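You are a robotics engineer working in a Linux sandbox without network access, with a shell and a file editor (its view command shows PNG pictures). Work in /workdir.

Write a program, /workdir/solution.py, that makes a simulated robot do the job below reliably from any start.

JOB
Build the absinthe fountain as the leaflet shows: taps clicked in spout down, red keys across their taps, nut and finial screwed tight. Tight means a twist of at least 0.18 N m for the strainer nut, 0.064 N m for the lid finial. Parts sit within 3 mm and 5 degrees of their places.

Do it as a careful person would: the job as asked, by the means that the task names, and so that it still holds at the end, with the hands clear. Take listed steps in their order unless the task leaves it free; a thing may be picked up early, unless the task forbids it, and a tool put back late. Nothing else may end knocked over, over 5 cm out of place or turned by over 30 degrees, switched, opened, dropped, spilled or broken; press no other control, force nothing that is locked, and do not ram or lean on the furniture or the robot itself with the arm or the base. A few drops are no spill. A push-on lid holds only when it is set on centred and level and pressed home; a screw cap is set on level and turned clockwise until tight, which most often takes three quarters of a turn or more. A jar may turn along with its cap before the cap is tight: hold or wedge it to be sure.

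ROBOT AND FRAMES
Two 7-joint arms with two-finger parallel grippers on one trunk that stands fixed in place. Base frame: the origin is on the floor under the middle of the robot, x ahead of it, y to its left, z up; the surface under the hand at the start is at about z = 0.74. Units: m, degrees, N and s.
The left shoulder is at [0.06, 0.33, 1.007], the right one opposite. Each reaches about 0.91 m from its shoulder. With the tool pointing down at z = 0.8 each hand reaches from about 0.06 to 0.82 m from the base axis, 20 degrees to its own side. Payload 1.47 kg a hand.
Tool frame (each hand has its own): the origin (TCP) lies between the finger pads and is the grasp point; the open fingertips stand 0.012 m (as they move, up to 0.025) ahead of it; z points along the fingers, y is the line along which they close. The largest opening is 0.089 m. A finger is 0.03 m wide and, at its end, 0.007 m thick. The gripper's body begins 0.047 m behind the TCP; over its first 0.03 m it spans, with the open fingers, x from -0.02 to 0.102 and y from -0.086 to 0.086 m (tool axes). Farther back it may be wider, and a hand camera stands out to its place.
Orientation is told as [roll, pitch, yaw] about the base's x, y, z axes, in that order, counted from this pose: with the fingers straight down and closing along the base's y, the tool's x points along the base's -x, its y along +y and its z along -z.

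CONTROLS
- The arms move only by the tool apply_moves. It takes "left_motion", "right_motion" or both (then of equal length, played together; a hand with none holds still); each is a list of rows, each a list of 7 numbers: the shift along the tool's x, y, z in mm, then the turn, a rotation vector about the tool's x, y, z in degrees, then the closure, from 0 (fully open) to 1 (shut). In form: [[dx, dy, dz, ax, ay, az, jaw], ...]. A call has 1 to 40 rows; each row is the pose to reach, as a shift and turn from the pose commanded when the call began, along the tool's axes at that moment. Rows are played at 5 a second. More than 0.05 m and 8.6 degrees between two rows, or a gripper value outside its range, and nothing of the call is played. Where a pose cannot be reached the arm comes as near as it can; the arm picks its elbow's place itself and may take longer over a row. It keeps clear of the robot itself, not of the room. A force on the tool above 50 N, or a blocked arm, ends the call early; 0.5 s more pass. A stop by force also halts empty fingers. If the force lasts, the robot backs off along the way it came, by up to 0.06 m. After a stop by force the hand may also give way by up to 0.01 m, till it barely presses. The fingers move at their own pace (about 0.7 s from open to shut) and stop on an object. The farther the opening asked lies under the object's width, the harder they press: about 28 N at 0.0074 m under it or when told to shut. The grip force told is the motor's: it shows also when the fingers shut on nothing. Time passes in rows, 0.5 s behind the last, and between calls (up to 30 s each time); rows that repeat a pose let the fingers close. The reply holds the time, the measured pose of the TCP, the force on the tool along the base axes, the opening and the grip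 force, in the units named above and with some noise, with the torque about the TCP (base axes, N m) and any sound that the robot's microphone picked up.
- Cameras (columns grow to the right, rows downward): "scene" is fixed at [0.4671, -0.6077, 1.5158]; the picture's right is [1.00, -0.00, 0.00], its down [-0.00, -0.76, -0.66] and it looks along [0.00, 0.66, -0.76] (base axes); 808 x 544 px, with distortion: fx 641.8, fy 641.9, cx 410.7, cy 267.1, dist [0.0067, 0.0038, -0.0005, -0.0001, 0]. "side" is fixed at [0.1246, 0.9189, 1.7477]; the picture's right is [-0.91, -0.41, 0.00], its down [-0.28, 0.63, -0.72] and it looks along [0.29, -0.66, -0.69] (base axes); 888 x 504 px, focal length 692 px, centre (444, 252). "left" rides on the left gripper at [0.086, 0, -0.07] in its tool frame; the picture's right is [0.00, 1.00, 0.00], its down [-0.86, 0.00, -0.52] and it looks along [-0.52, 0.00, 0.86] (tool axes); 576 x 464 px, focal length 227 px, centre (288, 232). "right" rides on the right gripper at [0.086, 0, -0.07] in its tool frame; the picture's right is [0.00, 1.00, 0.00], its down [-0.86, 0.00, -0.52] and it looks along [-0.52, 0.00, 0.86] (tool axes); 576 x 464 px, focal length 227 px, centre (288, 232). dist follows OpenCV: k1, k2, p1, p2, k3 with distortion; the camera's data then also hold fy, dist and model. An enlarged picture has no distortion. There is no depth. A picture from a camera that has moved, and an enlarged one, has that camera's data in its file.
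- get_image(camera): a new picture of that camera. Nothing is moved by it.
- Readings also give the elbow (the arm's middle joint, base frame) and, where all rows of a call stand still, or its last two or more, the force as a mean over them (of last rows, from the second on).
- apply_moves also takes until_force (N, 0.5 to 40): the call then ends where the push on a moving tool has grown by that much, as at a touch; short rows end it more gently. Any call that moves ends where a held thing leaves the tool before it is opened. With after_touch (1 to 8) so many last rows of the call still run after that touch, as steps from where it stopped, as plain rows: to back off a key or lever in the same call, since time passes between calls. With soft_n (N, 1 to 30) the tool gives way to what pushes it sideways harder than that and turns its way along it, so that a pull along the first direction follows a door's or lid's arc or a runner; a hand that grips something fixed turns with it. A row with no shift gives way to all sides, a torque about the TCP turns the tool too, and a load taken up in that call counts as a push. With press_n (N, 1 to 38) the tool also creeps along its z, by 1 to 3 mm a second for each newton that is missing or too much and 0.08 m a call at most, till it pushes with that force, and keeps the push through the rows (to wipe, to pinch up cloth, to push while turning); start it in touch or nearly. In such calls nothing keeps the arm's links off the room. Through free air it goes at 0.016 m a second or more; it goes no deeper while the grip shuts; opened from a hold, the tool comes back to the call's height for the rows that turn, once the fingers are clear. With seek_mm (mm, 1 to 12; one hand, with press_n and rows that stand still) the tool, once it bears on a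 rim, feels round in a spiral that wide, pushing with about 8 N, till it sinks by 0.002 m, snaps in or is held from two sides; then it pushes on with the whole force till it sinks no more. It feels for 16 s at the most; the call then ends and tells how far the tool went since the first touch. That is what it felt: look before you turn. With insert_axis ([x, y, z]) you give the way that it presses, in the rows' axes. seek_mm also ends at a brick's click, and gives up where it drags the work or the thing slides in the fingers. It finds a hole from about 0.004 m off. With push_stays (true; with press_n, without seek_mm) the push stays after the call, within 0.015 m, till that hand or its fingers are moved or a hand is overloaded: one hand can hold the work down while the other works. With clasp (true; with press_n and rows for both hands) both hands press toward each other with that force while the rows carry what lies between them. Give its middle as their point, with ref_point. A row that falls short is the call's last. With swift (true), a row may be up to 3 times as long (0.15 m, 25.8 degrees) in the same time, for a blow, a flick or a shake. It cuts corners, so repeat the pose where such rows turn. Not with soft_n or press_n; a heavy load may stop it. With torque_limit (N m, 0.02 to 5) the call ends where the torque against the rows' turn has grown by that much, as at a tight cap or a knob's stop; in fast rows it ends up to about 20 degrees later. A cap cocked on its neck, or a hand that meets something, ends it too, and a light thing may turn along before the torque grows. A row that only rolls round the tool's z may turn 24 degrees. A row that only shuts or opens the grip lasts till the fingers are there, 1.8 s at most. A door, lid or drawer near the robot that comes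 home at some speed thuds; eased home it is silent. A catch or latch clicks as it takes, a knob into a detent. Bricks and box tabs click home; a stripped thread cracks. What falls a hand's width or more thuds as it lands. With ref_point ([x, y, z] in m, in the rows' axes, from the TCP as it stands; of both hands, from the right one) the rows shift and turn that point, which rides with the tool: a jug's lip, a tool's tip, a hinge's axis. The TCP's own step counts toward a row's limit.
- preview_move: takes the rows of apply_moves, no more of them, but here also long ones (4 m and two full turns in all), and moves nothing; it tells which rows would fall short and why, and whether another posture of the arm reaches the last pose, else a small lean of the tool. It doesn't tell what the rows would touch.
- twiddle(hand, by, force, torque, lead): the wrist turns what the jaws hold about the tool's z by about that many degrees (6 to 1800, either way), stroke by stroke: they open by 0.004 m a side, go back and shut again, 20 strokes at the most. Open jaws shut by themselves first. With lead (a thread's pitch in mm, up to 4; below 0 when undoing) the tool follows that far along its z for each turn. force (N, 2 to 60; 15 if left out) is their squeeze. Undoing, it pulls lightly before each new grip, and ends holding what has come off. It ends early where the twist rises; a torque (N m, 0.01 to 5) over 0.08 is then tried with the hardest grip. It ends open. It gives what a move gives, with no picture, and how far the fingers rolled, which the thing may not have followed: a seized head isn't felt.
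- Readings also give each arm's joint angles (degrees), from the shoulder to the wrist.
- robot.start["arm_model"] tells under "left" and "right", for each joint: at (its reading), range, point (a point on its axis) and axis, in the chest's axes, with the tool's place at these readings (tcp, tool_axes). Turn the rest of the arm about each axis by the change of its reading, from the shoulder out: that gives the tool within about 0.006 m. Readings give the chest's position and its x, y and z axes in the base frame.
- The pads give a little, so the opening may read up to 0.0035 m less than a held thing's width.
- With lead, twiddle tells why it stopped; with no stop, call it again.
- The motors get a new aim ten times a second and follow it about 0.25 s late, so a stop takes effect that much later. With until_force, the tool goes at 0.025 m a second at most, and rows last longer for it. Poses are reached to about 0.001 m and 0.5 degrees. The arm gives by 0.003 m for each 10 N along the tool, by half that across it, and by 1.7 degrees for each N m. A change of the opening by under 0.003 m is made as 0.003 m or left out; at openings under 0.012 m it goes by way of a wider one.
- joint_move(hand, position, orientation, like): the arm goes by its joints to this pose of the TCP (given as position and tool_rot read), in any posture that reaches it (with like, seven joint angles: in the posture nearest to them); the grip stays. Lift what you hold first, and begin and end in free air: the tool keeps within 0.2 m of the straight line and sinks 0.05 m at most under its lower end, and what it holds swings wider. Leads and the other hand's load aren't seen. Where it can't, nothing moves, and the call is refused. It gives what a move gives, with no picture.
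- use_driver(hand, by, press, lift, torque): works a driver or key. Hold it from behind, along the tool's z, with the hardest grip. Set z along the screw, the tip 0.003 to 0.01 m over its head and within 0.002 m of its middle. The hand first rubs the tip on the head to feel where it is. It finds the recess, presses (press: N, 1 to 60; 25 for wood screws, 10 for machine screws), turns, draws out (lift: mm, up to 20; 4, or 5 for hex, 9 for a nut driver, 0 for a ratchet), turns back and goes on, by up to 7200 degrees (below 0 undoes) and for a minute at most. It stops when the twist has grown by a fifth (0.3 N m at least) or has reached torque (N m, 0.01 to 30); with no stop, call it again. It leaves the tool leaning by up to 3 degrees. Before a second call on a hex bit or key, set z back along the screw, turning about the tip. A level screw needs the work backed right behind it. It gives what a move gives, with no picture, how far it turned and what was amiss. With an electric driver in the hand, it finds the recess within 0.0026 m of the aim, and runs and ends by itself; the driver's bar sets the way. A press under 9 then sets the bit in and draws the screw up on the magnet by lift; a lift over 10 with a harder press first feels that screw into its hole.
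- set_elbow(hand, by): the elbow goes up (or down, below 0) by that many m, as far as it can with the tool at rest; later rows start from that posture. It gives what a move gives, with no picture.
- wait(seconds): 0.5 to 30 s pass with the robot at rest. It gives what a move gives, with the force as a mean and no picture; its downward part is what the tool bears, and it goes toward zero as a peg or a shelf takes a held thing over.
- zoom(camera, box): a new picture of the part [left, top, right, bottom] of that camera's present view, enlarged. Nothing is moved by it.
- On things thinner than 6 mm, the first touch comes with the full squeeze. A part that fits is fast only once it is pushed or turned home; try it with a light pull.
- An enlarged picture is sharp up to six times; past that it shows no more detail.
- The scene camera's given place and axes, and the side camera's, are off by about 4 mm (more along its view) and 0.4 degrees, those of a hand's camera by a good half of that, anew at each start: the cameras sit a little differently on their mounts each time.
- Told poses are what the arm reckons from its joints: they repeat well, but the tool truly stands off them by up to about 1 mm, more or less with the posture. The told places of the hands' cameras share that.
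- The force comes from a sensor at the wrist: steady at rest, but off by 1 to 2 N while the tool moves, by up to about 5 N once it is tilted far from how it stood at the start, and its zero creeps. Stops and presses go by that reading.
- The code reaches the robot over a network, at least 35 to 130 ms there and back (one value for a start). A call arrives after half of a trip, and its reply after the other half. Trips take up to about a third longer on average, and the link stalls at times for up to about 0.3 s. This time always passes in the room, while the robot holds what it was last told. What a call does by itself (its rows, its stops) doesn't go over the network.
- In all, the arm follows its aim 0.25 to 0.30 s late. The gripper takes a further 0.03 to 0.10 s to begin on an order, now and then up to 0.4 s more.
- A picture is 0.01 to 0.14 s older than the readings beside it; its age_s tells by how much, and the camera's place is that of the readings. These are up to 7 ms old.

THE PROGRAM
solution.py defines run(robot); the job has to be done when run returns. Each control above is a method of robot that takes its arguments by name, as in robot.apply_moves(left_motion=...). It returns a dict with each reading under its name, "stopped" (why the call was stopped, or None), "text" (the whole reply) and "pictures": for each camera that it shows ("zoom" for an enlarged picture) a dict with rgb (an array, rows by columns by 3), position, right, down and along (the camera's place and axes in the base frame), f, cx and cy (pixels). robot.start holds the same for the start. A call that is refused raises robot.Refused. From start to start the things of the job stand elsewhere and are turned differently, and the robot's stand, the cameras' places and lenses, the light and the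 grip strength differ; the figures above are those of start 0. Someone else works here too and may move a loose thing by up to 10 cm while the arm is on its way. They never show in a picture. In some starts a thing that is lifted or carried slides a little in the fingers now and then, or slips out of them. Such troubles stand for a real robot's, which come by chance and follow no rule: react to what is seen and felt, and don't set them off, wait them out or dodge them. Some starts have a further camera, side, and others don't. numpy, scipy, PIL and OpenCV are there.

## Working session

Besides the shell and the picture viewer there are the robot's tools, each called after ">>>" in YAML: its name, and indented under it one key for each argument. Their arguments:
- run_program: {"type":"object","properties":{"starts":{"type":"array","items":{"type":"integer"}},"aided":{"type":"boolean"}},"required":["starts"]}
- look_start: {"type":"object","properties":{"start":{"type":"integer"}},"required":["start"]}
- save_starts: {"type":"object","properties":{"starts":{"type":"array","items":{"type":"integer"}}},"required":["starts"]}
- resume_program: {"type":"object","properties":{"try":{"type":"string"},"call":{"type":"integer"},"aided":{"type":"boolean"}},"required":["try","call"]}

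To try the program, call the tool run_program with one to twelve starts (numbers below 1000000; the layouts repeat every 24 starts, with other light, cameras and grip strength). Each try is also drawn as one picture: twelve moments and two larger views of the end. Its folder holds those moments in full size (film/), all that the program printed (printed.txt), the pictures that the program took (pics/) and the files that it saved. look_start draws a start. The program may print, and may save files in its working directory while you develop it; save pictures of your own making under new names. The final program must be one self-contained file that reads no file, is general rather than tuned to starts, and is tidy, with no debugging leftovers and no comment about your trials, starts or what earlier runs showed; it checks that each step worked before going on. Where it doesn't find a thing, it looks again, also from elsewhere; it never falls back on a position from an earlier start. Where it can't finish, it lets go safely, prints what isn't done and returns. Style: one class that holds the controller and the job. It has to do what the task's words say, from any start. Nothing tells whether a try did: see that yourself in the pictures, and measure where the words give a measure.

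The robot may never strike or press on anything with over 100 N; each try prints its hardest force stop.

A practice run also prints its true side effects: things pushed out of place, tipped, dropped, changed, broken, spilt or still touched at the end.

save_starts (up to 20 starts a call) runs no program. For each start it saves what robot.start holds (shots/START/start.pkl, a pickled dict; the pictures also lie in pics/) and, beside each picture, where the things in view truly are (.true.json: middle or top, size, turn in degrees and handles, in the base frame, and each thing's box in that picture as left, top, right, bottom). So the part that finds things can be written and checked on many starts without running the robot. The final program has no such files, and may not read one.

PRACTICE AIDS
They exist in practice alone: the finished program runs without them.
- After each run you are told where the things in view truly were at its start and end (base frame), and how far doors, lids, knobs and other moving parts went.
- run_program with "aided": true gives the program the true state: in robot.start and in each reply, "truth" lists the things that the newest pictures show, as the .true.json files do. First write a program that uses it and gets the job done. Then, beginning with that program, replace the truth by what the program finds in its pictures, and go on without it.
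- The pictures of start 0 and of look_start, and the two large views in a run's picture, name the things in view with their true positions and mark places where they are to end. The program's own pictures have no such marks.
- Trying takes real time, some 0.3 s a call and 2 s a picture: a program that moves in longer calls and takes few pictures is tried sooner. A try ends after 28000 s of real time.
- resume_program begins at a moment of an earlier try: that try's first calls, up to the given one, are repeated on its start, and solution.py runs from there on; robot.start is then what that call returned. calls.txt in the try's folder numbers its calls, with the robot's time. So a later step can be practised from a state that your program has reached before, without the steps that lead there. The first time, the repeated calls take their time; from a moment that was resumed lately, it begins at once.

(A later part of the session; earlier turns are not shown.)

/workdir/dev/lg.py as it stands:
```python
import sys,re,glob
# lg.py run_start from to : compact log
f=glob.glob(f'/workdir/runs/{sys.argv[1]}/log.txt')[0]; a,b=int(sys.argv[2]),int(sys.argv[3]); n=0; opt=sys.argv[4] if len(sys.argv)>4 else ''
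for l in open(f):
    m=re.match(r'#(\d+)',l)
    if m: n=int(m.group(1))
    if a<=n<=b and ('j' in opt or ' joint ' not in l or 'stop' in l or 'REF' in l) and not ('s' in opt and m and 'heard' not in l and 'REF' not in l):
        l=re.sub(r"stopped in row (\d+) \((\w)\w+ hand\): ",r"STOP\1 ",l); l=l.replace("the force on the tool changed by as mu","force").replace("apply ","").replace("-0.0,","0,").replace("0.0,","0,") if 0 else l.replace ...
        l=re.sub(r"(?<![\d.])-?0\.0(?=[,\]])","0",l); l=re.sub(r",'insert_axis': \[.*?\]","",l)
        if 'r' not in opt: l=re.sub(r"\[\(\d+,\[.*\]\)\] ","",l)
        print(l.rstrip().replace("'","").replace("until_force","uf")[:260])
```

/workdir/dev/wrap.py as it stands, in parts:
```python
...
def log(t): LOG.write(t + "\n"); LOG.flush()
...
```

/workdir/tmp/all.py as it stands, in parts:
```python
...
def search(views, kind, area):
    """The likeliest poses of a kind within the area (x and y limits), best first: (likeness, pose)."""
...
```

```bash
cd /workdir && python3 dev/lg.py 056_start11 1368 1440 | grep -v "^   m" | sed 's/the torque grew.*//; s/{torque_limit: 0.0768}/TL/; s/{swift: True}/SW/' | cut -c1-150
```

```text
#1369 2504.6  l p=[656.6,200.4,1069.1] r=[60.1,-0.2,-165.0] F=[-0.1,2.4,-1.0] M=[-0.29,-0.05,-0.04] w=0.0
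#1370 2507.6 {uf: 5} l p=[670.2,151.6,1037.5] r=[60.2,-0.2,-165.0] F=[0.1,2.5,-1.0] M=[-0.31,-0.03,-0.07] w=0.0
#1371 2510.3 {uf: 3} l p=[670.1,151.9,1025.6] r=[60.2,-0.2,-165.0] F=[-0.2,2.5,-0.4] M=[-0.32,-0.06,-0.04] w=0.0 STOP10 forcec
#1372 2511.9 {press_n: 8,push_stays: True} l p=[670.8,151.7,1025.5] r=[60.6,0.3,-165.1] F=[-1.9,2.9,8.4] M=[-0.43,-0.12,-0.02] w=0.0
#1373 2512.6  r p=[639.2,61.0,1093.9] r=[0.3,50.0,-150.0] F=[-0.1,0,0] M=[-0.03,-0.02,0.01] w=49.9
#1374 2514.5  r p=[639.5,62.8,1094.3] r=[0.4,50.1,-149.9] F=[0.1,0.1,-0.1] M=[-0.04,-0.01,0.01] w=36.7
#1375 2517.1 {uf: 6} r p=[670.6,80.4,1064.9] r=[0.3,50.1,-150.0] F=[-0.2,0.2,0.1] M=[-0.05,-0.02,-0.02] w=36.7
#1376 2518.4 {uf: 6} r p=[675.7,83.9,1058.9] r=[0.3,50.1,-150.0] F=[0,0,-0.1] M=[-0.03,-0.03,0.02] w=36.7
#1377 2519.6  r p=[675.8,83.4,1059.2] r=[0.2,50.1,-150.1] F=[0.5,-1.0,-0.1] M=[0.01,-0.02,0.02] w=22.8
#1378 2520.8  r p=[675.6,83.4,1059.4] r=[0.2,50.1,-150.1] F=[-0.2,0.2,-0.2] M=[-0.04,-0.04,-0.01] w=37.2
#1379 2522.1 SW r p=[685.8,78.0,1061.1] r=[0.6,50.0,-89.9] F=[-0.2,0.7,0.6] M=[-0.12,-0.02,0] w=37.2
#1380 2523.2  r p=[685.8,77.7,1058.9] r=[0.5,50.0,-89.8] F=[-1.9,0.9,0] M=[-0.02,-0.03,0.03] w=22.8
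#1381 2526.0 TL r p=[674.8,87.7,1058.9] r=[0.3,50.1,179.9] F=[-0.1,-2.6,-0.2] M=[-0.1,0,-0.01] w=22.8
   twist 0.019 from 0
#1382 2527.1  r p=[674.0,90.0,1058.8] r=[0.3,50.1,180.0] F=[0,0,-0.1] M=[-0.04,-0.01,0.01] w=36.7
#1383 2529.0 SW r p=[686.2,76.8,1058.6] r=[0.1,49.8,-90.0] F=[0.2,0.4,-0.5] M=[-0.03,0.01,0.04] w=36.7
#1384 2530.4  r p=[686.2,77.9,1059.1] r=[0.1,49.8,-89.9] F=[-2.2,0.5,0.5] M=[-0.02,0,0.05] w=22.8
#1385 2532.5 TL r p=[679.0,79.0,1058.8] r=[0.4,49.9,-127.1] F=[0,0.9,-0.3] M=[0.06,0.02,-0.01] w=22.8 STOP6 
   twist -0.016 from 90
#1386 2533.2 SW r p=[677.6,80.0,1058.7] r=[0.3,49.9,-134.8] F=[1.6,0.4,-0.1] M=[-0.04,-0.01,0] w=22.8
   twist 0.011 from 127
#1387 2534.4  r p=[676.6,80.2,1058.7] r=[-0.4,49.8,-135.4] F=[0.1,0.2,-0.2] M=[-0.04,-0.01,0.01] w=36.7
#1388 2535.5 SW r p=[684.9,77.1,1059.3] r=[0.2,50.1,-90.1] F=[0,0.6,0.2] M=[-0.09,0,0.03] w=36.7
#1389 2536.9  r p=[685.5,76.7,1059.0] r=[0.2,50.1,-90.1] F=[0.7,0.1,2.0] M=[-0.03,-0.01,0.01] w=22.8
#1390 2539.6 TL r p=[674.7,86.3,1058.9] r=[0.1,50.1,179.7] F=[2.2,-1.8,0.8] M=[-0.04,-0.06,0.03] w=22.8
   twist 0.056 from 135
#1391 2540.8  r p=[673.0,89.1,1058.3] r=[0.2,50.1,179.7] F=[0,0.1,0.1] M=[-0.05,0.01,0] w=36.7
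#1392 2542.7 SW r p=[685.7,77.3,1059.2] r=[0.2,50.0,-90.2] F=[-0.1,0.2,-0.3] M=[-0.02,-0.02,0.01] w=36.7
#1393 2544.6  r p=[685.6,77.3,1057.6] r=[0.1,49.9,-90.2] F=[0.1,0.7,-0.1] M=[-0.11,0.01,0.02] w=22.8
#1394 2545.3 SW r p=[684.2,77.1,1057.8] r=[0.2,49.7,-97.9] F=[0.5,1.8,-0.1] M=[-0.15,-0.13,0] w=22.8
   twist 0.002 from 225
#1395 2547.2  r p=[684.5,76.8,1058.2] r=[0,49.9,-98.2] F=[-0.1,0.3,0] M=[-0.05,-0.01,0.01] w=36.7
#1396 2548.0 SW r p=[686.0,76.6,1058.7] r=[0.4,50.0,-89.9] F=[-0.1,0.5,0] M=[-0.06,0.01,0.02] w=36.7
#1397 2549.3  r p=[686.2,76.2,1058.4] r=[-0.2,50.2,-90.4] F=[-0.4,0.1,1.5] M=[-0.02,0.07,0.03] w=22.8
#1398 2552.9 TL r p=[675.2,85.9,1058.2] r=[0.2,50.1,179.9] F=[1.7,-2.0,-0.2] M=[-0.11,-0.1,0] w=22.8
   twist 0.028 from 233
#1399 2554.0  r p=[673.0,89.3,1058.4] r=[0.3,50.1,179.9] F=[0,0.1,-0.1] M=[-0.05,-0.01,0.01] w=36.7
#1400 2556.6 SW r p=[685.5,77.2,1058.9] r=[-0.1,49.8,-90.3] F=[0,0.3,-0.3] M=[-0.03,0,0.02] w=36.7
#1401 2557.8  r p=[685.4,77.0,1059.0] r=[-0.2,49.9,-90.3] F=[0.1,0.1,-0.3] M=[0.01,-0.01,0.04] w=22.8
#1402 2561.3 TL r p=[675.7,85.7,1058.9] r=[0.4,50.2,180.0] F=[2.3,-2.5,-0.1] M=[-0.15,-0.06,0.01] w=22.8
   twist 0.044 from 323
#1403 2563.2  r p=[674.4,89.1,1057.8] r=[0,49.9,179.8] F=[0,0.1,-0.1] M=[-0.05,-0.01,0] w=36.7
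#1404 2565.0 SW r p=[686.5,77.2,1059.0] r=[0.1,50.0,-89.9] F=[0,0.8,0.5] M=[-0.13,0,0.02] w=36.7
#1405 2566.2  r p=[686.3,76.5,1057.5] r=[-0.2,49.8,-90.1] F=[-1.0,0,-0.2] M=[-0.06,0.03,0.06] w=22.8
#1406 2568.9 TL r p=[676.3,84.2,1057.4] r=[-0.3,50.2,179.5] F=[2.2,-1.7,-0.2] M=[-0.12,-0.06,0.01] w=22.8
   twist 0.036 from 413
#1407 2570.1  r p=[674.0,88.8,1057.8] r=[-0.3,50.2,179.5] F=[0.1,-0.2,0] M=[-0.02,0.01,0.04] w=36.7
#1408 2571.8 SW r p=[686.5,76.2,1058.0] r=[0.5,50.2,-89.7] F=[-0.1,0.5,0.5] M=[-0.11,0,0.01] w=36.7
#1409 2573.0  r p=[686.8,75.5,1058.6] r=[-0.4,50.0,-90.4] F=[-1.5,-1.6,1.3] M=[-0.14,0.11,0.06] w=22.8
#1410 2575.9 TL r p=[676.4,84.3,1058.1] r=[0.1,50.1,179.8] F=[2.0,-2.7,1.4] M=[-0.1,0,0.02] w=22.8
   twist 0.055 from 503
#1411 2577.1  r p=[674.2,87.8,1057.3] r=[0.1,50.2,179.8] F=[0,0.1,-0.1] M=[-0.04,-0.01,0] w=36.7
#1412 2579.0 SW r p=[686.7,76.0,1057.8] r=[0.1,49.9,-90.3] F=[-0.1,0.2,-0.4] M=[-0.03,-0.01,0] w=36.7
#1413 2580.3  r p=[686.5,75.8,1057.5] r=[0,49.8,-90.3] F=[-0.8,0,0] M=[-0.06,0.01,0.04] w=22.8
#1414 2581.2 SW r p=[685.3,75.7,1057.3] r=[0.1,50.0,-98.1] F=[-0.8,0.8,0] M=[-0.04,0.01,0.04] w=22.8
   twist 0.029 from 593
#1415 2582.3  r p=[685.6,75.6,1057.7] r=[0.1,49.9,-98.1] F=[0.1,0.3,-0.2] M=[-0.04,0.01,0.02] w=36.7
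#1416 2583.1 SW r p=[687.0,76.0,1058.7] r=[0.4,50.0,-89.8] F=[0.2,0.3,0] M=[-0.03,0.01,0.04] w=36.7
#1417 2584.6  r p=[686.7,75.1,1057.1] r=[-0.3,50.1,-90.4] F=[-1.7,-0.1,-0.1] M=[-0.04,0.12,0.07] w=22.8
#1418 2585.8 TL r p=[683.6,75.6,1057.3] r=[-0.1,50.2,-106.1] F=[-0.1,0.2,-0.1] M=[-0.11,0.04,-0.01] w=22.8 STOP3 
   twist -0.012 from 601
#1419 2586.7 SW r p=[682.0,76.0,1057.1] r=[-0.3,49.9,-113.8] F=[-0.2,0,0] M=[0,0.06,0.09] w=22.8
   twist 0.088 from 617
#1420 2587.4 SW r p=[680.7,76.7,1057.3] r=[0.1,50.1,-121.7] F=[0.5,-0.2,-0.2] M=[-0.05,-0.01,0.02] w=22.8
   twist 0.026 from 625
#1421 2588.6  r p=[680.4,76.9,1057.5] r=[0.2,50.1,-121.7] F=[0.1,0.2,-0.2] M=[-0.03,-0.01,0.02] w=36.7
#1422 2589.7 SW r p=[686.9,74.5,1057.0] r=[-0.3,49.9,-90.1] F=[0.2,0.3,-0.4] M=[-0.05,0.02,0.06] w=36.7
#1423 2590.9  r p=[686.5,75.3,1058.4] r=[-0.3,50.0,-90.1] F=[-0.6,0.6,0.4] M=[0.01,-0.02,0.03] w=22.8
#1424 2591.8 TL r p=[686.2,75.5,1058.4] r=[-0.2,49.9,-92.7] F=[-0.4,0,-0.3] M=[-0.06,0.01,-0.03] w=22.8 STOP2 
   twist -0.035 from 633
#1425 2592.5 SW r p=[684.3,74.8,1058.1] r=[-0.1,50.1,-100.4] F=[0.8,1.7,1.0] M=[0.01,-0.03,0.01] w=22.8
   twist 0.016 from 635
#1426 2593.7  r p=[684.7,74.5,1057.7] r=[-0.1,50.0,-100.4] F=[0.2,0.2,-0.1] M=[-0.04,0.01,0.03] w=36.7
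#1427 2594.6 SW r p=[686.1,75.0,1058.3] r=[0.1,50.1,-90.3] F=[0.1,0,-0.2] M=[-0.02,0.01,0.03] w=36.7
#1428 2595.9  r p=[686.9,74.7,1056.8] r=[-0.1,50.0,-89.8] F=[-1.7,-0.4,0] M=[-0.13,0.05,0.06] w=22.8
#1429 2597.4 TL r p=[683.5,75.2,1057.3] r=[-0.1,50.0,-105.0] F=[0.3,-1.1,-0.1] M=[-0.16,-0.01,-0.01] w=22.8 STOP3 
   twist -0.003 from 643
#1430 2598.2 SW r p=[682.3,75.1,1056.9] r=[-0.1,50.0,-112.8] F=[0.1,-0.4,-0.2] M=[-0.07,-0.01,0.05] w=22.8
   twist 0.053 from 658
#1431 2599.5  r p=[682.0,75.3,1057.1] r=[-0.1,50.0,-112.7] F=[0.1,0.3,-0.2] M=[-0.04,0.01,0.01] w=36.7
#1432 2600.6 SW r p=[686.5,74.4,1056.8] r=[0.1,50.3,-89.9] F=[0.2,0.1,-0.2] M=[-0.03,0.01,0.04] w=36.7
#1433 2601.8  r p=[686.2,74.6,1056.9] r=[0,50.3,-89.9] F=[-0.8,0.2,-0.1] M=[-0.03,0.04,0.05] w=22.3
#1434 2602.6 TL r p=[686.8,74.9,1057.1] r=[-0.1,50.2,-90.9] F=[0.3,0.2,-0.1] M=[-0.11,0,-0.17] w=22.3 STOP2 
   twist -0.166 from 666
#1435 2603.3 SW r p=[684.0,74.6,1057.0] r=[-0.1,50.2,-98.4] F=[0.5,0.2,-0.1] M=[-0.04,-0.05,0.07] w=22.3
   twist 0.076 from 666
#1436 2604.1 SW r p=[682.2,74.9,1057.0] r=[-0.1,50.2,-106.2] F=[0.4,-0.1,-0.1] M=[-0.06,-0.01,0.21] w=22.3
   twist 0.215 from 674
== #1436 2604s the finial is tight at 0.20 N m
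#1437 2605.2  r p=[682.0,75.1,1057.2] r=[0,50.1,-106.7] F=[0.1,0.2,-0.1] M=[-0.05,0,0.02] w=37.2
#1438 2607.4  r p=[669.1,31.0,1095.6] r=[0,50.1,-106.7] F=[0,0.3,-0.2] M=[-0.04,0,0.01] w=37.2
#1439 2608.3  l p=[671.6,158.1,1012.0] r=[60.3,0.2,-164.7] F=[-1.5,9.8,7.4] M=[-0.49,0.01,-0.16] w=0.0
#1440 2610.5  l p=[656.4,201.5,1035.9] r=[60.0,0,-165.1] F=[0.1,2.5,-1.0] M=[-0.31,-0.03,-0.08] w=0.0
```

```bash
cd /workdir && sed -n 1,146p src/e_planning.py
```

```text
# ---------------------------------------------------------------- planning: room, grips and routes

AMPLE = 15 * MM
BACK_OFF = 60.0
LIFT = [shift(z=45)]
# Shut fingers that lie just over the lid's shoulder, ready to hold it down.
PRESSES = [Record(tool=shift(43, 0, 30) @ turn(1, lean) @ pose(rotation=DOWN) @ turn(2, roll) @ shift(z=-fingertip(0)), width=0, spare=0, cost=0)
           for lean, roll in product((60, 70, 80), (-90, 90))]


def room_for(solids, world):
    """How far the solids stay from the world's points, up to an ample distance."""
    centres, radii = solids["frame"][:, :3, 3], np.linalg.norm(half_sizes(solids), axis=1) + AMPLE
    close = world.query(centres, distance_upper_bound=radii.max())[0] < radii
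    if not close.any():
        return AMPLE
    near = np.unique(np.concatenate(world.query_ball_point(centres[close], radii[close], return_sorted=False)))
    return min(AMPLE, distance(solids[close], world.data[near]).min())


def room(hand, joints, solids, world):
    """How far an arm, with these solids on its tool, stays from the world and the table."""
    tool, elbow, wrist = forward(hand, joints)
    centres, radii = arm_balls(tool, elbow, wrist)
    solids = moved(tool, solids)
    gaps = np.minimum(world.query(centres, distance_upper_bound=0.12)[0], centres[:, 2] - TABLE) - radii
    return min(gaps.min(), lowest(solids).min() - TABLE, room_for(solids, world))


def crowding(gap):
    """The cost of having little room."""
    return np.inf if gap < MM else 2 * (1 - gap / AMPLE) ** 2 + 2 * MM / gap


def cheapest(bounds, evaluate, tries=np.inf):
    """The cheapest of some options; evaluate(i) gives option i or None, and costs no less than bounds[i]."""
    best = None
    for count, i in enumerate(np.argsort(bounds)):
        if count >= tries or not bounds[i] < (best.cost if best else np.inf):
            break
        option = evaluate(i)
        if option and option.cost < (best.cost if best else np.inf):
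            best = option
    return best


def struck(points, leaning, offsets, low, high, margin):
    """For each offset (aside, past) of the pads in a leaning frame, whether they meet points that lie low to high mm to a side."""
    x, y, z = apply(np.linalg.inv(leaning), points).T / MM
    near = (np.abs(y) > low) & (np.abs(y) < high) & (z > -40) & (z < 20) & (np.abs(x) < 32)
    return ((np.abs(x[near] - offsets[:, :1]) < 16 + margin) & (z[near] < offsets[:, 1:] + margin)).any(1)


@lru_cache(None)
def grip_choices(kind, awkward=False):
    """For each pinch and lean of the hand, the grips that the kind's own shape allows, best first."""
    choices, pinches = [], AWKWARD_PINCHES.get(kind, []) if awkward else PINCHES[kind]
    for (frame, width, depth), lean in product(pinches, np.arange(-180, 180, 5 if kind == "tap" else 10)):
        leaning = frame @ pose(rotation=DOWN) @ turn(1, lean)
        offsets = np.array(list(product(np.arange(-13, 13.1), np.arange(2, depth + 0.1))))
        if kind != "bowl":
            offsets = offsets[~struck(SKINS[kind], leaning, offsets, width / 2 + 1, width / 2 + 8, 0.4)]
        aside, past = offsets.T
        costs = 4 / np.minimum(15 - np.abs(aside), past) + np.abs(aside) / 20 + (depth - past) / 20
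        order = np.argsort(costs)
        tools = leaning @ shift(aside, 0, past - fingertip(width))
        choices.append(Record(leaning=leaning, width=width, offsets=offsets[order], tools=tools[order],
                              grips=[Record(tool=tools[i], width=width, spare=14, cost=costs[i]) for i in order]))
    return [choice for choice in choices if choice.grips]


def grips(kind, places, supports, awkward=False):
    """The best grip for each pinch and lean with which the pads clear the table and the supports at all the places."""
    best = []
    for choice in grip_choices(kind, awkward):
        tools = np.array(places)[:, None] @ choice.tools
        tips = tools[..., 2, :] @ shift([-16, -16, 16, 16], np.array([-1, 1, -1, 1]) * (choice.width / 2 + 14), fingertip(choice.width))[:, :, 3].T
        usable = ((tips.min(-1) > TABLE + 1.3 * MM) & (tools[..., 2, 2] < 0)).all(0)
        for place in places if usable.any() else ():
            usable &= ~struck(supports, place @ choice.leaning, choice.offsets, choice.width / 2 - 1.5, choice.width / 2 + 15, 1.5)
        if usable.any():
            best.append(choice.grips[usable.argmax()])
    return best


def opening_for(grip):
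    return min(round(grip.width) + grip.spare, FULL_OPENING)


def spout_slack(grip):
    """How far open pads can swing about the stem without touching the spout between them (degrees)."""
    return np.degrees((opening_for(grip) - grip.width) / SPOUT_REACH)


def stances(hand, chosen, places, leads, world):
    """For each grip that can be used at one of the places, the cheapest way to stand so, by the grip's id.

    The hand must be able to back off along its fingers, and to carry the thing along the leads (moves in the room).
    """
    tools = places[None] @ np.array([grip.tool for grip in chosen]).reshape(-1, 1, 4, 4)
    g, p = np.nonzero(tools[..., 2, 2] < -0.1)
    if not len(g):
        return {}
    ways = np.stack([tools[g, p], tools[g, p] @ shift(z=-25), tools[g, p] @ shift(z=-BACK_OFF)]
                    + [lead @ tools[g, p] for lead in leads], 1)
    strain, joints = follow(hand, ways)
    strain += 0.7 * (1 + ways[:, 0, 2, 2])

    def evaluate(i):
        solids = gripper(opening_for(chosen[g[i]]))
        gaps = []
        for q in joints[i]:
            gaps.append(room(hand, q, solids, world))
            if gaps[-1] < MM:
                return None
        body = room(hand, joints[i, 0], solids[12:], world)
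        return Record(cost=strain[i] + crowding(min(gaps)) / 3 + crowding(body - 3 * MM) + crowding(gaps[2] - 4 * MM),
                      hand=hand, grip=chosen[g[i]], index=p[i], joints=joints[i], tool=ways[i, 0])

    found = [cheapest(np.where(g == k, strain, np.inf), evaluate, 8) for k in np.unique(g)]
    return {(hand, id(stance.grip)): stance for stance in found if stance}


def swept(stance):
    """Points on the arm in each posture of a stance."""
    return [arm_skin(stance.hand, joints, opening_for(stance.grip)) for joints in stance.joints]


def pairs(picks, puts):
    """The plans that use the same hand and grip at both ends."""
    return [Record(pick=pick, put=puts[key], cost=pick.grip.cost + pick.cost + puts[key].cost)
            for key, pick in picks.items() if key in puts]


def grips_of(found):
    """The different grips that these stances use."""
    return list({id(stance.grip): stance.grip for stance in found}.values())


def easiest(found):
    """The stance with the least cost, counting that of its grip; None if there is none."""
    return min(found, key=lambda stance: stance.cost + stance.grip.cost, default=None)
```

```bash
cd /workdir && cat src/h_handling.py
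```

```text
    # ------------------------------------------------------------ choosing how to get a thing to its seat

    def supports(self):
        """The things close over which the pads may have to reach."""
        return skin_of(*[thing for thing in self.things if "holder" in thing.kind or (thing.done and thing.kind == "hub")])

    def options(self, kind, chosen, place, way, without=None, extra=()):
        """The stances of both hands for these grips on a thing at this place."""
        return {key: stance for hand in HANDS
                for key, stance in stances(hand, chosen, place @ SYMMETRY[kind], way, self.world(hand, without, extra=extra)).items()}

    def holder(self, thing):
        return next((hand for hand, hold in self.held.items() if hold and hold.thing is thing), None)

    def picks(self, thing, places=(), extra=()):
        """The stances to pick a thing up with grips that also suit these places; for a held thing, the grip that it has.

        Where there is no other way, the pads come wide and askew, and turn the thing as they close.
        """
        hand = self.holder(thing)
        if hand:
            grip = Record(**{**vars(self.grips[hand]), "tool": np.linalg.inv(self.held[hand].offset)})
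            return {(hand, id(grip)): Record(hand=hand, grip=grip, cost=0.0)}
        for awkward, askew in ((False, 0), (True, 0), (False, 35), (False, -35)):
            chosen = grips(thing.kind, [thing.pose, *places], self.supports(), awkward)
            if askew:
                chosen = [Record(**{**vars(grip), "spare": 44}) for grip in chosen]
            place = about(middle(thing), askew) @ thing.pose
            found = self.options(thing.kind, chosen, place, LIFT, extra=extra)
            for stance in found.values():
                stance.turned, stance.askew = np.linalg.inv(thing.pose) @ place @ SYMMETRY[thing.kind][stance.index], askew
            if found:
                break
        return found

    def seatings(self, thing, chosen, seat):
        return self.options(thing.kind, chosen, place_of(seat), leads(seat), thing)

    def any_seatings(self, thing, seats):
        """The stances at these seats, with any grip that the thing's shape allows."""
        chosen = [choice.grips[0] for choice in grip_choices(thing.kind)]
        return [put for seat in seats for put in self.seatings(thing, chosen, seat).values()]

    def choose(self, things, seats):
        """Shares the things out to the seats and gives the plan for the hardest pair; None if none can go straight there."""
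        picks = [self.picks(thing) for thing in things]
        chosen = grips_of(stance for found in picks for stance in found.values())
        puts = [self.seatings(things[0], chosen, seat) for seat in seats]
        plans = {(i, j): pairs(picks[i], puts[j]) for i in range(len(things)) for j in range(len(seats))}
        costs = np.full((len(things), len(seats)), 50.0)
        for (i, j), found in plans.items():
            for plan in found:
                plan.thing, plan.seat = things[i], seats[j]
                plan.cost += self.doubt * self.random.random()
                costs[i, j] = min(costs[i, j], plan.cost)
        for pair in sorted(zip(*linear_sum_assignment(costs)), key=lambda pair: -costs[pair]):
            found = plans[pair]
            best = cheapest([plan.cost for plan in found], lambda k: self.with_backing(found[k]))
            if best:
                return best
        return None

    def stem_grips(self, low):
        """The grips low on the stem, or else those on the stud at its top."""
        return [grip for grip in grips("foot", [self.foot.pose], self.supports()) if (grip.width > 10) == low]

    def with_backing(self, plan):
        """The plan with, for a tap, a stance in which the other hand holds the stem against the push."""
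        if plan.thing.kind != "tap":
            return plan
        hand = OTHER[plan.put.hand]
        askew = np.array([0, -15, 15, 180, 165, 195])
        places = pose(self.foot.pose[:3, 3], rot(2, heading(outward(plan.seat)) + 90 + askew))
        pusher = arm_skin(plan.put.hand, plan.put.joints[0], 20)
        plan.backing = easiest(stances(hand, self.stem_grips(False), places, [], self.world(hand, extra=[pusher])).values())
        if not plan.backing:
            return None
        plan.backing.place = places[plan.backing.index]
        plan.cost += plan.backing.cost
        return plan

    def free_spots(self, thing, count):
        """Places on the table with the most room round them, within easy reach and well off the fountain."""
        grid = cells(((self.area[0, 0] + 0.06, 0.76), (max(self.area[1, 0] + 0.06, -0.42), 0.4)), 10 * MM, TABLE).reshape(-1, 3)
        others = np.vstack([self.clutter, skin_of(*[other for other in self.things if other is not thing])])
        space = cKDTree(others[:, :2]).query(grid[:, :2])[0] - np.ptp(SKINS[thing.kind]) / 2
        worth = np.minimum(space, 0.05) - 0.1 * np.linalg.norm(grid[:, :2] - (0.52, 0), axis=1)
        worth += np.minimum(np.linalg.norm(grid - self.foot.pose[:3, 3], axis=1) - 0.21, 0)
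        worth[space < 12 * MM] = -np.inf
        spots = []
        while len(spots) < count and worth.max() > -np.inf:
            spots.append(grid[worth.argmax()])
            worth[np.linalg.norm(grid - spots[-1], axis=1) < 0.08] = -np.inf
        return spots

    def stopover(self, thing, seats, rest):
        """A plan to put the thing down in this rest, such that it can be picked up for one of the seats, if any are given."""
        kind, lying = thing.kind, resting(thing.kind, rest)
        level = pose(Z * TABLE) @ lying
        picks = self.picks(thing, [level])
        later = grips(kind, [level], self.supports())
        puts = {key: put for seat in seats for key, put in self.seatings(thing, later, seat).items()}
        if not picks or (seats and not puts):
            return None
        yaws = [0] if rest[0] is UPRIGHT and len(SYMMETRY[kind]) > 4 else np.arange(0, 360, 30)
        plans = []
        for spot, yaw in product(self.free_spots(thing, 4), self.random.permutation(yaws)):
            place = pose(spot, rot(2, yaw)) @ lying
            onward = [plan.cost for plan in pairs(self.options(kind, grips_of(puts.values()), place, LIFT, thing), puts)] if seats else [0]
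            for plan in pairs(picks, self.options(kind, grips_of(picks.values()), place, [shift(z=30)], thing)) if onward else ():
                plan.cost += min(onward) + self.doubt * self.random.random()
                plan.thing, plan.place = thing, place
                plans.append(plan)
            if len({id(plan.place) for plan in plans}) >= 3:
                break
        return min(plans, key=lambda plan: plan.cost, default=None)

    def relay(self, thing, seats):
        """A plan to pass the thing from a hand that can pick it up to the other, with a grip that suits one of the seats."""
        puts = self.any_seatings(thing, seats)
        symmetry = SYMMETRY[thing.kind][::1 + 5 * (len(SYMMETRY[thing.kind]) > 4)]
        choices = [Record(pick=pick, put=put, turned=turned, tool=turned @ put.grip.tool)
                   for pick, put, turned in product(self.picks(thing).values(), puts, symmetry) if pick.hand != put.hand]
        bounds = [c.pick.cost + c.pick.grip.cost + c.put.cost + c.put.grip.cost + 3 * (1 + c.pick.grip.tool[:3, 2] @ c.tool[:3, 2])
                  for c in choices]
        worlds = {hand: self.world(hand, thing) for hand in HANDS}
        places = pose(self.random.uniform((0.4, -0.12, TABLE + 0.14), (0.52, 0.12, TABLE + 0.22), (300, 3)),
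                      Rotation.from_quat(self.random.normal(size=(300, 4))).as_matrix())
        found = []
        for i in np.argsort(bounds)[:600]:
            plan = choices[i]
            giver, taker = (plan.pick.hand, plan.pick.grip.tool, plan.pick.grip), (plan.put.hand, plan.tool, plan.put.grip)
            plan.cost = bounds[i] + crowding(between_hands(giver[1:], taker[1:]) - MM)
            plan.thing, plan.meeting = thing, plan.cost < np.inf and meet(giver, taker, places, worlds)
            if plan.meeting:
                found.append(plan)
            if len(found) >= 8:
                break
        return min(found, key=lambda plan: plan.cost + plan.meeting.cost, default=None)

    # ------------------------------------------------------------ handling

    def grasp(self, hand, thing, grip, turned):
        """Closes a hand on a thing, which it regards as turned so."""
        self.close_on(hand, thing.pose @ turned @ grip.tool, grip)
        self.held[hand] = Record(thing=thing, offset=np.linalg.inv(grip.tool))

    def twirl(self, hand, thing, degrees):
        """Turns a thing on the table that is caught askew between the pads, as far as there is room."""
        centre = apply(self.tool(hand), (0, 0, 0.015))
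        swing = arc(hand, self.joints(hand), centre, gripper(self.opening(hand))[12:], self.world(hand, thing))
        self.play({hand: swung(self.aim[hand], centre, 0, np.clip(degrees, swing.last, swing.first), 5)}, until_force=6)

    def take(self, plan):
        """Picks a thing up from the table, unless it is held. Tells whether it has it; a close look may call for another plan."""
        thing, hand = plan.thing, plan.pick.hand
        if self.held[hand]:
            return True
        self.approach(plan.pick)
        if not self.confirm(hand, thing):
            return False
        try:
            self.grasp(hand, thing, plan.pick.grip, plan.pick.turned)
        except Setback:
            if plan.pick.askew and not self.jaws[hand]:
                self.twirl(hand, thing, plan.pick.askew)
            raise
        if self.move(hand, LIFT[0] @ self.aim[hand], step=6 * MM):
            raise Setback(f"the {thing.kind} doesn't lift freely")
        return True

    def put_down(self, plan):
        """Sets the held thing down on the table."""
        hand, thing = plan.put.hand, plan.thing
        self.travel(hand, plan.put.joints[-1])
        self.read_hold(hand, self.look_round(plan.put, [(thing, skin_of(thing))], skin_of(thing), 1))
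        goal = plan.place @ SYMMETRY[thing.kind][plan.put.index] @ np.linalg.inv(self.held[hand].offset)
        self.move(hand, pose(Z * 8 * MM) @ goal, step=4 * MM, until_force=5)
        self.move(hand, pose(Z * -4 * MM) @ goal, step=MM, until_force=3)
        self.release(hand)
        thing.pose = plan.place

    def set_down(self, thing, seats=()):
        """Moves a thing to a free spot, upright if it can be, and fit to go on to one of the seats. Tells whether there is a way."""
        rests = [(UPRIGHT, 0)] + [rest for rest in RESTS[thing.kind] if rest[0] is not UPRIGHT]
        plan = next(filter(None, (self.stopover(thing, seats, rest) for rest in rests)), None)
        if plan and self.take(plan):
            self.put_down(plan)
        return bool(plan)

    def hand_over(self, thing, seats):
        """Picks a thing up and passes it to the other hand. Tells whether there is a way."""
        plan = self.relay(thing, seats)
        if plan and self.take(plan):
            give, accept = plan.meeting.give, plan.meeting.accept
            self.travel(give.hand, give.joints[0])
            self.approach(accept)
            self.read_hold(give.hand, [self.picture(hand, skin_of(thing)) for hand in HANDS])
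            self.grasp(accept.hand, thing, accept.grip, plan.turned)
            self.release(give.hand)
        return bool(plan)

    def make_way(self):
        """Parks the hands that hold nothing."""
        for hand in HANDS:
            if not self.held[hand]:
                self.park(hand)

    def fetch(self, kind):
        """Gets a thing of this kind into a hand, with a grip that suits a free seat, and gives the plan."""
        seats = seats_for(kind, self.fountain())
        for _ in range(6):
            self.make_way()
            things = list(filter(self.holder, self.loose(kind))) or self.loose(kind)
            if not things:
                raise Setback(f"no {kind} was found")
            plan = self.choose(things, seats)
            if plan:
                if self.take(plan):
                    return plan
            elif not self.any_seatings(things[0], seats):
                raise OutOfReach(f"no hand can get at the {kind}'s seat")
            elif not (any(self.set_down(thing, seats) or self.hand_over(thing, seats) for thing in things) or any(map(self.set_down, things))):
                raise Setback(f"no hand can get the {kind} to its seat")
        raise Setback(f"the {kind} won't lie so that it can be fitted")

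    def hemmed_in(self, thing, ghosts):
        """Whether a loose thing would be in the way of these things to come, or hard to get at beside them."""
        if np.linalg.norm((thing.pose - ghosts[0].pose)[:3, 3]) > 0.22:
            return False
        if distance(solids_of(ghosts[0]), skin_of(thing)).min() < 6 * MM:
            return True
        pick = easiest(self.picks(thing, extra=[skin_of(*ghosts)]).values())
        return not pick or pick.cost + pick.grip.cost > 6

    def draw_nearer(self, way):
        """Slides the foot over the table by its stem."""
        passed = [skin_of(*[thing for thing in self.things if not thing.built]) - way]
        stance = easiest(self.options("foot", self.stem_grips(True), self.foot.pose, [], extra=passed).values())
        if not stance or room_for(moved(pose(way), solids_of(self.foot)), self.world("left", self.foot)) < 3 * MM:
            return
        hand = stance.hand
        self.approach(stance)
        self.close_on(hand, stance.tool, stance.grip)
        self.drawn_nearer = True
        self.play({hand: between(stance.tool, pose(way + Z * MM) @ stance.tool, 3 * MM, 5)})
        self.relax(hand)
        self.relocate(self.foot, pose((self.tool(hand) - stance.tool)[:3, 3] * (1, 1, 0)) @ self.foot.pose)
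        self.release(hand)
        self.read_foot()

    def make_room(self):
        """Moves aside the parts that the fountain would hem in, and draws the foot nearer if its far side is out of reach."""
        far = self.foot.pose[0, 3] > 0.69 and not self.drawn_nearer and len(self.fountain()) == 1
        way = -X * 38 * MM * far
        ghosts = [make_thing(thing.kind, pose(way) @ thing.pose) for thing in self.fountain()]
        for kind in LEAFLET:
            ghosts += [make_thing(kind, place_of(seat)) for seat in seats_for(kind, ghosts)]
            for thing in self.loose(kind):
                self.make_way()
                if self.hemmed_in(thing, ghosts):
                    self.set_down(thing)
        if far:
            self.make_way()
            self.draw_nearer(way)
```

```bash
cd /workdir && cat > tmp/hd.py <<'EOF'
import re,glob,numpy as np
for d in sorted(glob.glob('runs/05[2467]_start*')):
    L=open(d+'/log.txt').read().split('\n')
    for i,l in enumerate(L):
        if 'push_stays' in l:
            h=re.search(r'\} ([lr]) p=',l).group(1)
            g=lambda l:(np.array(eval(re.search(h+r' p=(\[.*?\])',l).group(1))),re.search(r'F=(\[.*?\])',l).group(1))
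            a=g(l)
            for m in L[i+1:]:
                if m.startswith('#') and f' {h} p=' in m:
                    b=g(m); print(d[5:],h,np.round(b[0]-a[0],1),a[1],b[1]); break
EOF
python3 tmp/hd.py
```

```text
052_start0 r [-1.   0.2 -0.8] [-0.1,-0.2,7.5] [-1.7,-0.5,7.7]
052_start2 r [-0.3 -0.4 -2.1] [1.0,-2.8,8.3] [-0.8,-3.9,7.5]
052_start3 l [ 1.6  1.6 -0.5] [-0.9,1.1,8.5] [1.4,2.3,7.8]
052_start5 l [ 1.7  2.3 -1.4] [-1.0,0.8,9.2] [-0.3,2.7,8.1]
054_start1 l [ 0.5  1.1 -3.2] [0.0,0.9,8.0] [-1.0,3.5,7.9]
054_start6 r [-0.3 -2.  -2. ] [-1.5,-0.1,8.3] [-2.1,-2.0,7.8]
054_start7 r [-1.8  1.6 -0.7] [-2.5,-2.3,7.6] [-3.9,-1.7,8.0]
056_start10 l [ 1.3  1.8 -0.9] [-1.8,1.7,8.5] [0.1,2.8,8.3]
056_start11 l [  0.8   6.4 -13.5] [-1.9,2.9,8.4] [-1.5,9.8,7.4]
056_start12 r [-0.1 -0.7 -1.5] [0.8,-2.0,8.5] [0.3,-2.8,7.5]
056_start9 l [ 0.   0.7 -0.6] [0.6,5.4,8.5] [0.8,6.5,8.2]
057_start13 l [ 0.6  1.4 -1.1] [1.1,1.7,9.3] [1.1,3.4,8.2]
057_start28 r [-1.7  0.7 -0.8] [-1.2,-1.1,8.7] [-3.2,-1.0,7.8]
057_start30 r [ 0.2 -2.3 -1.4] [-0.4,0.5,7.9] [-0.9,-1.7,7.9]
057_start31 r [-0.6 -0.2 -1.4] [-2.3,-1.1,8.2] [-2.8,-1.3,8.4]
057_start36 l [ 0.9  1.9 -1.2] [-0.8,1.9,8.3] [-0.3,3.8,8.4]
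```

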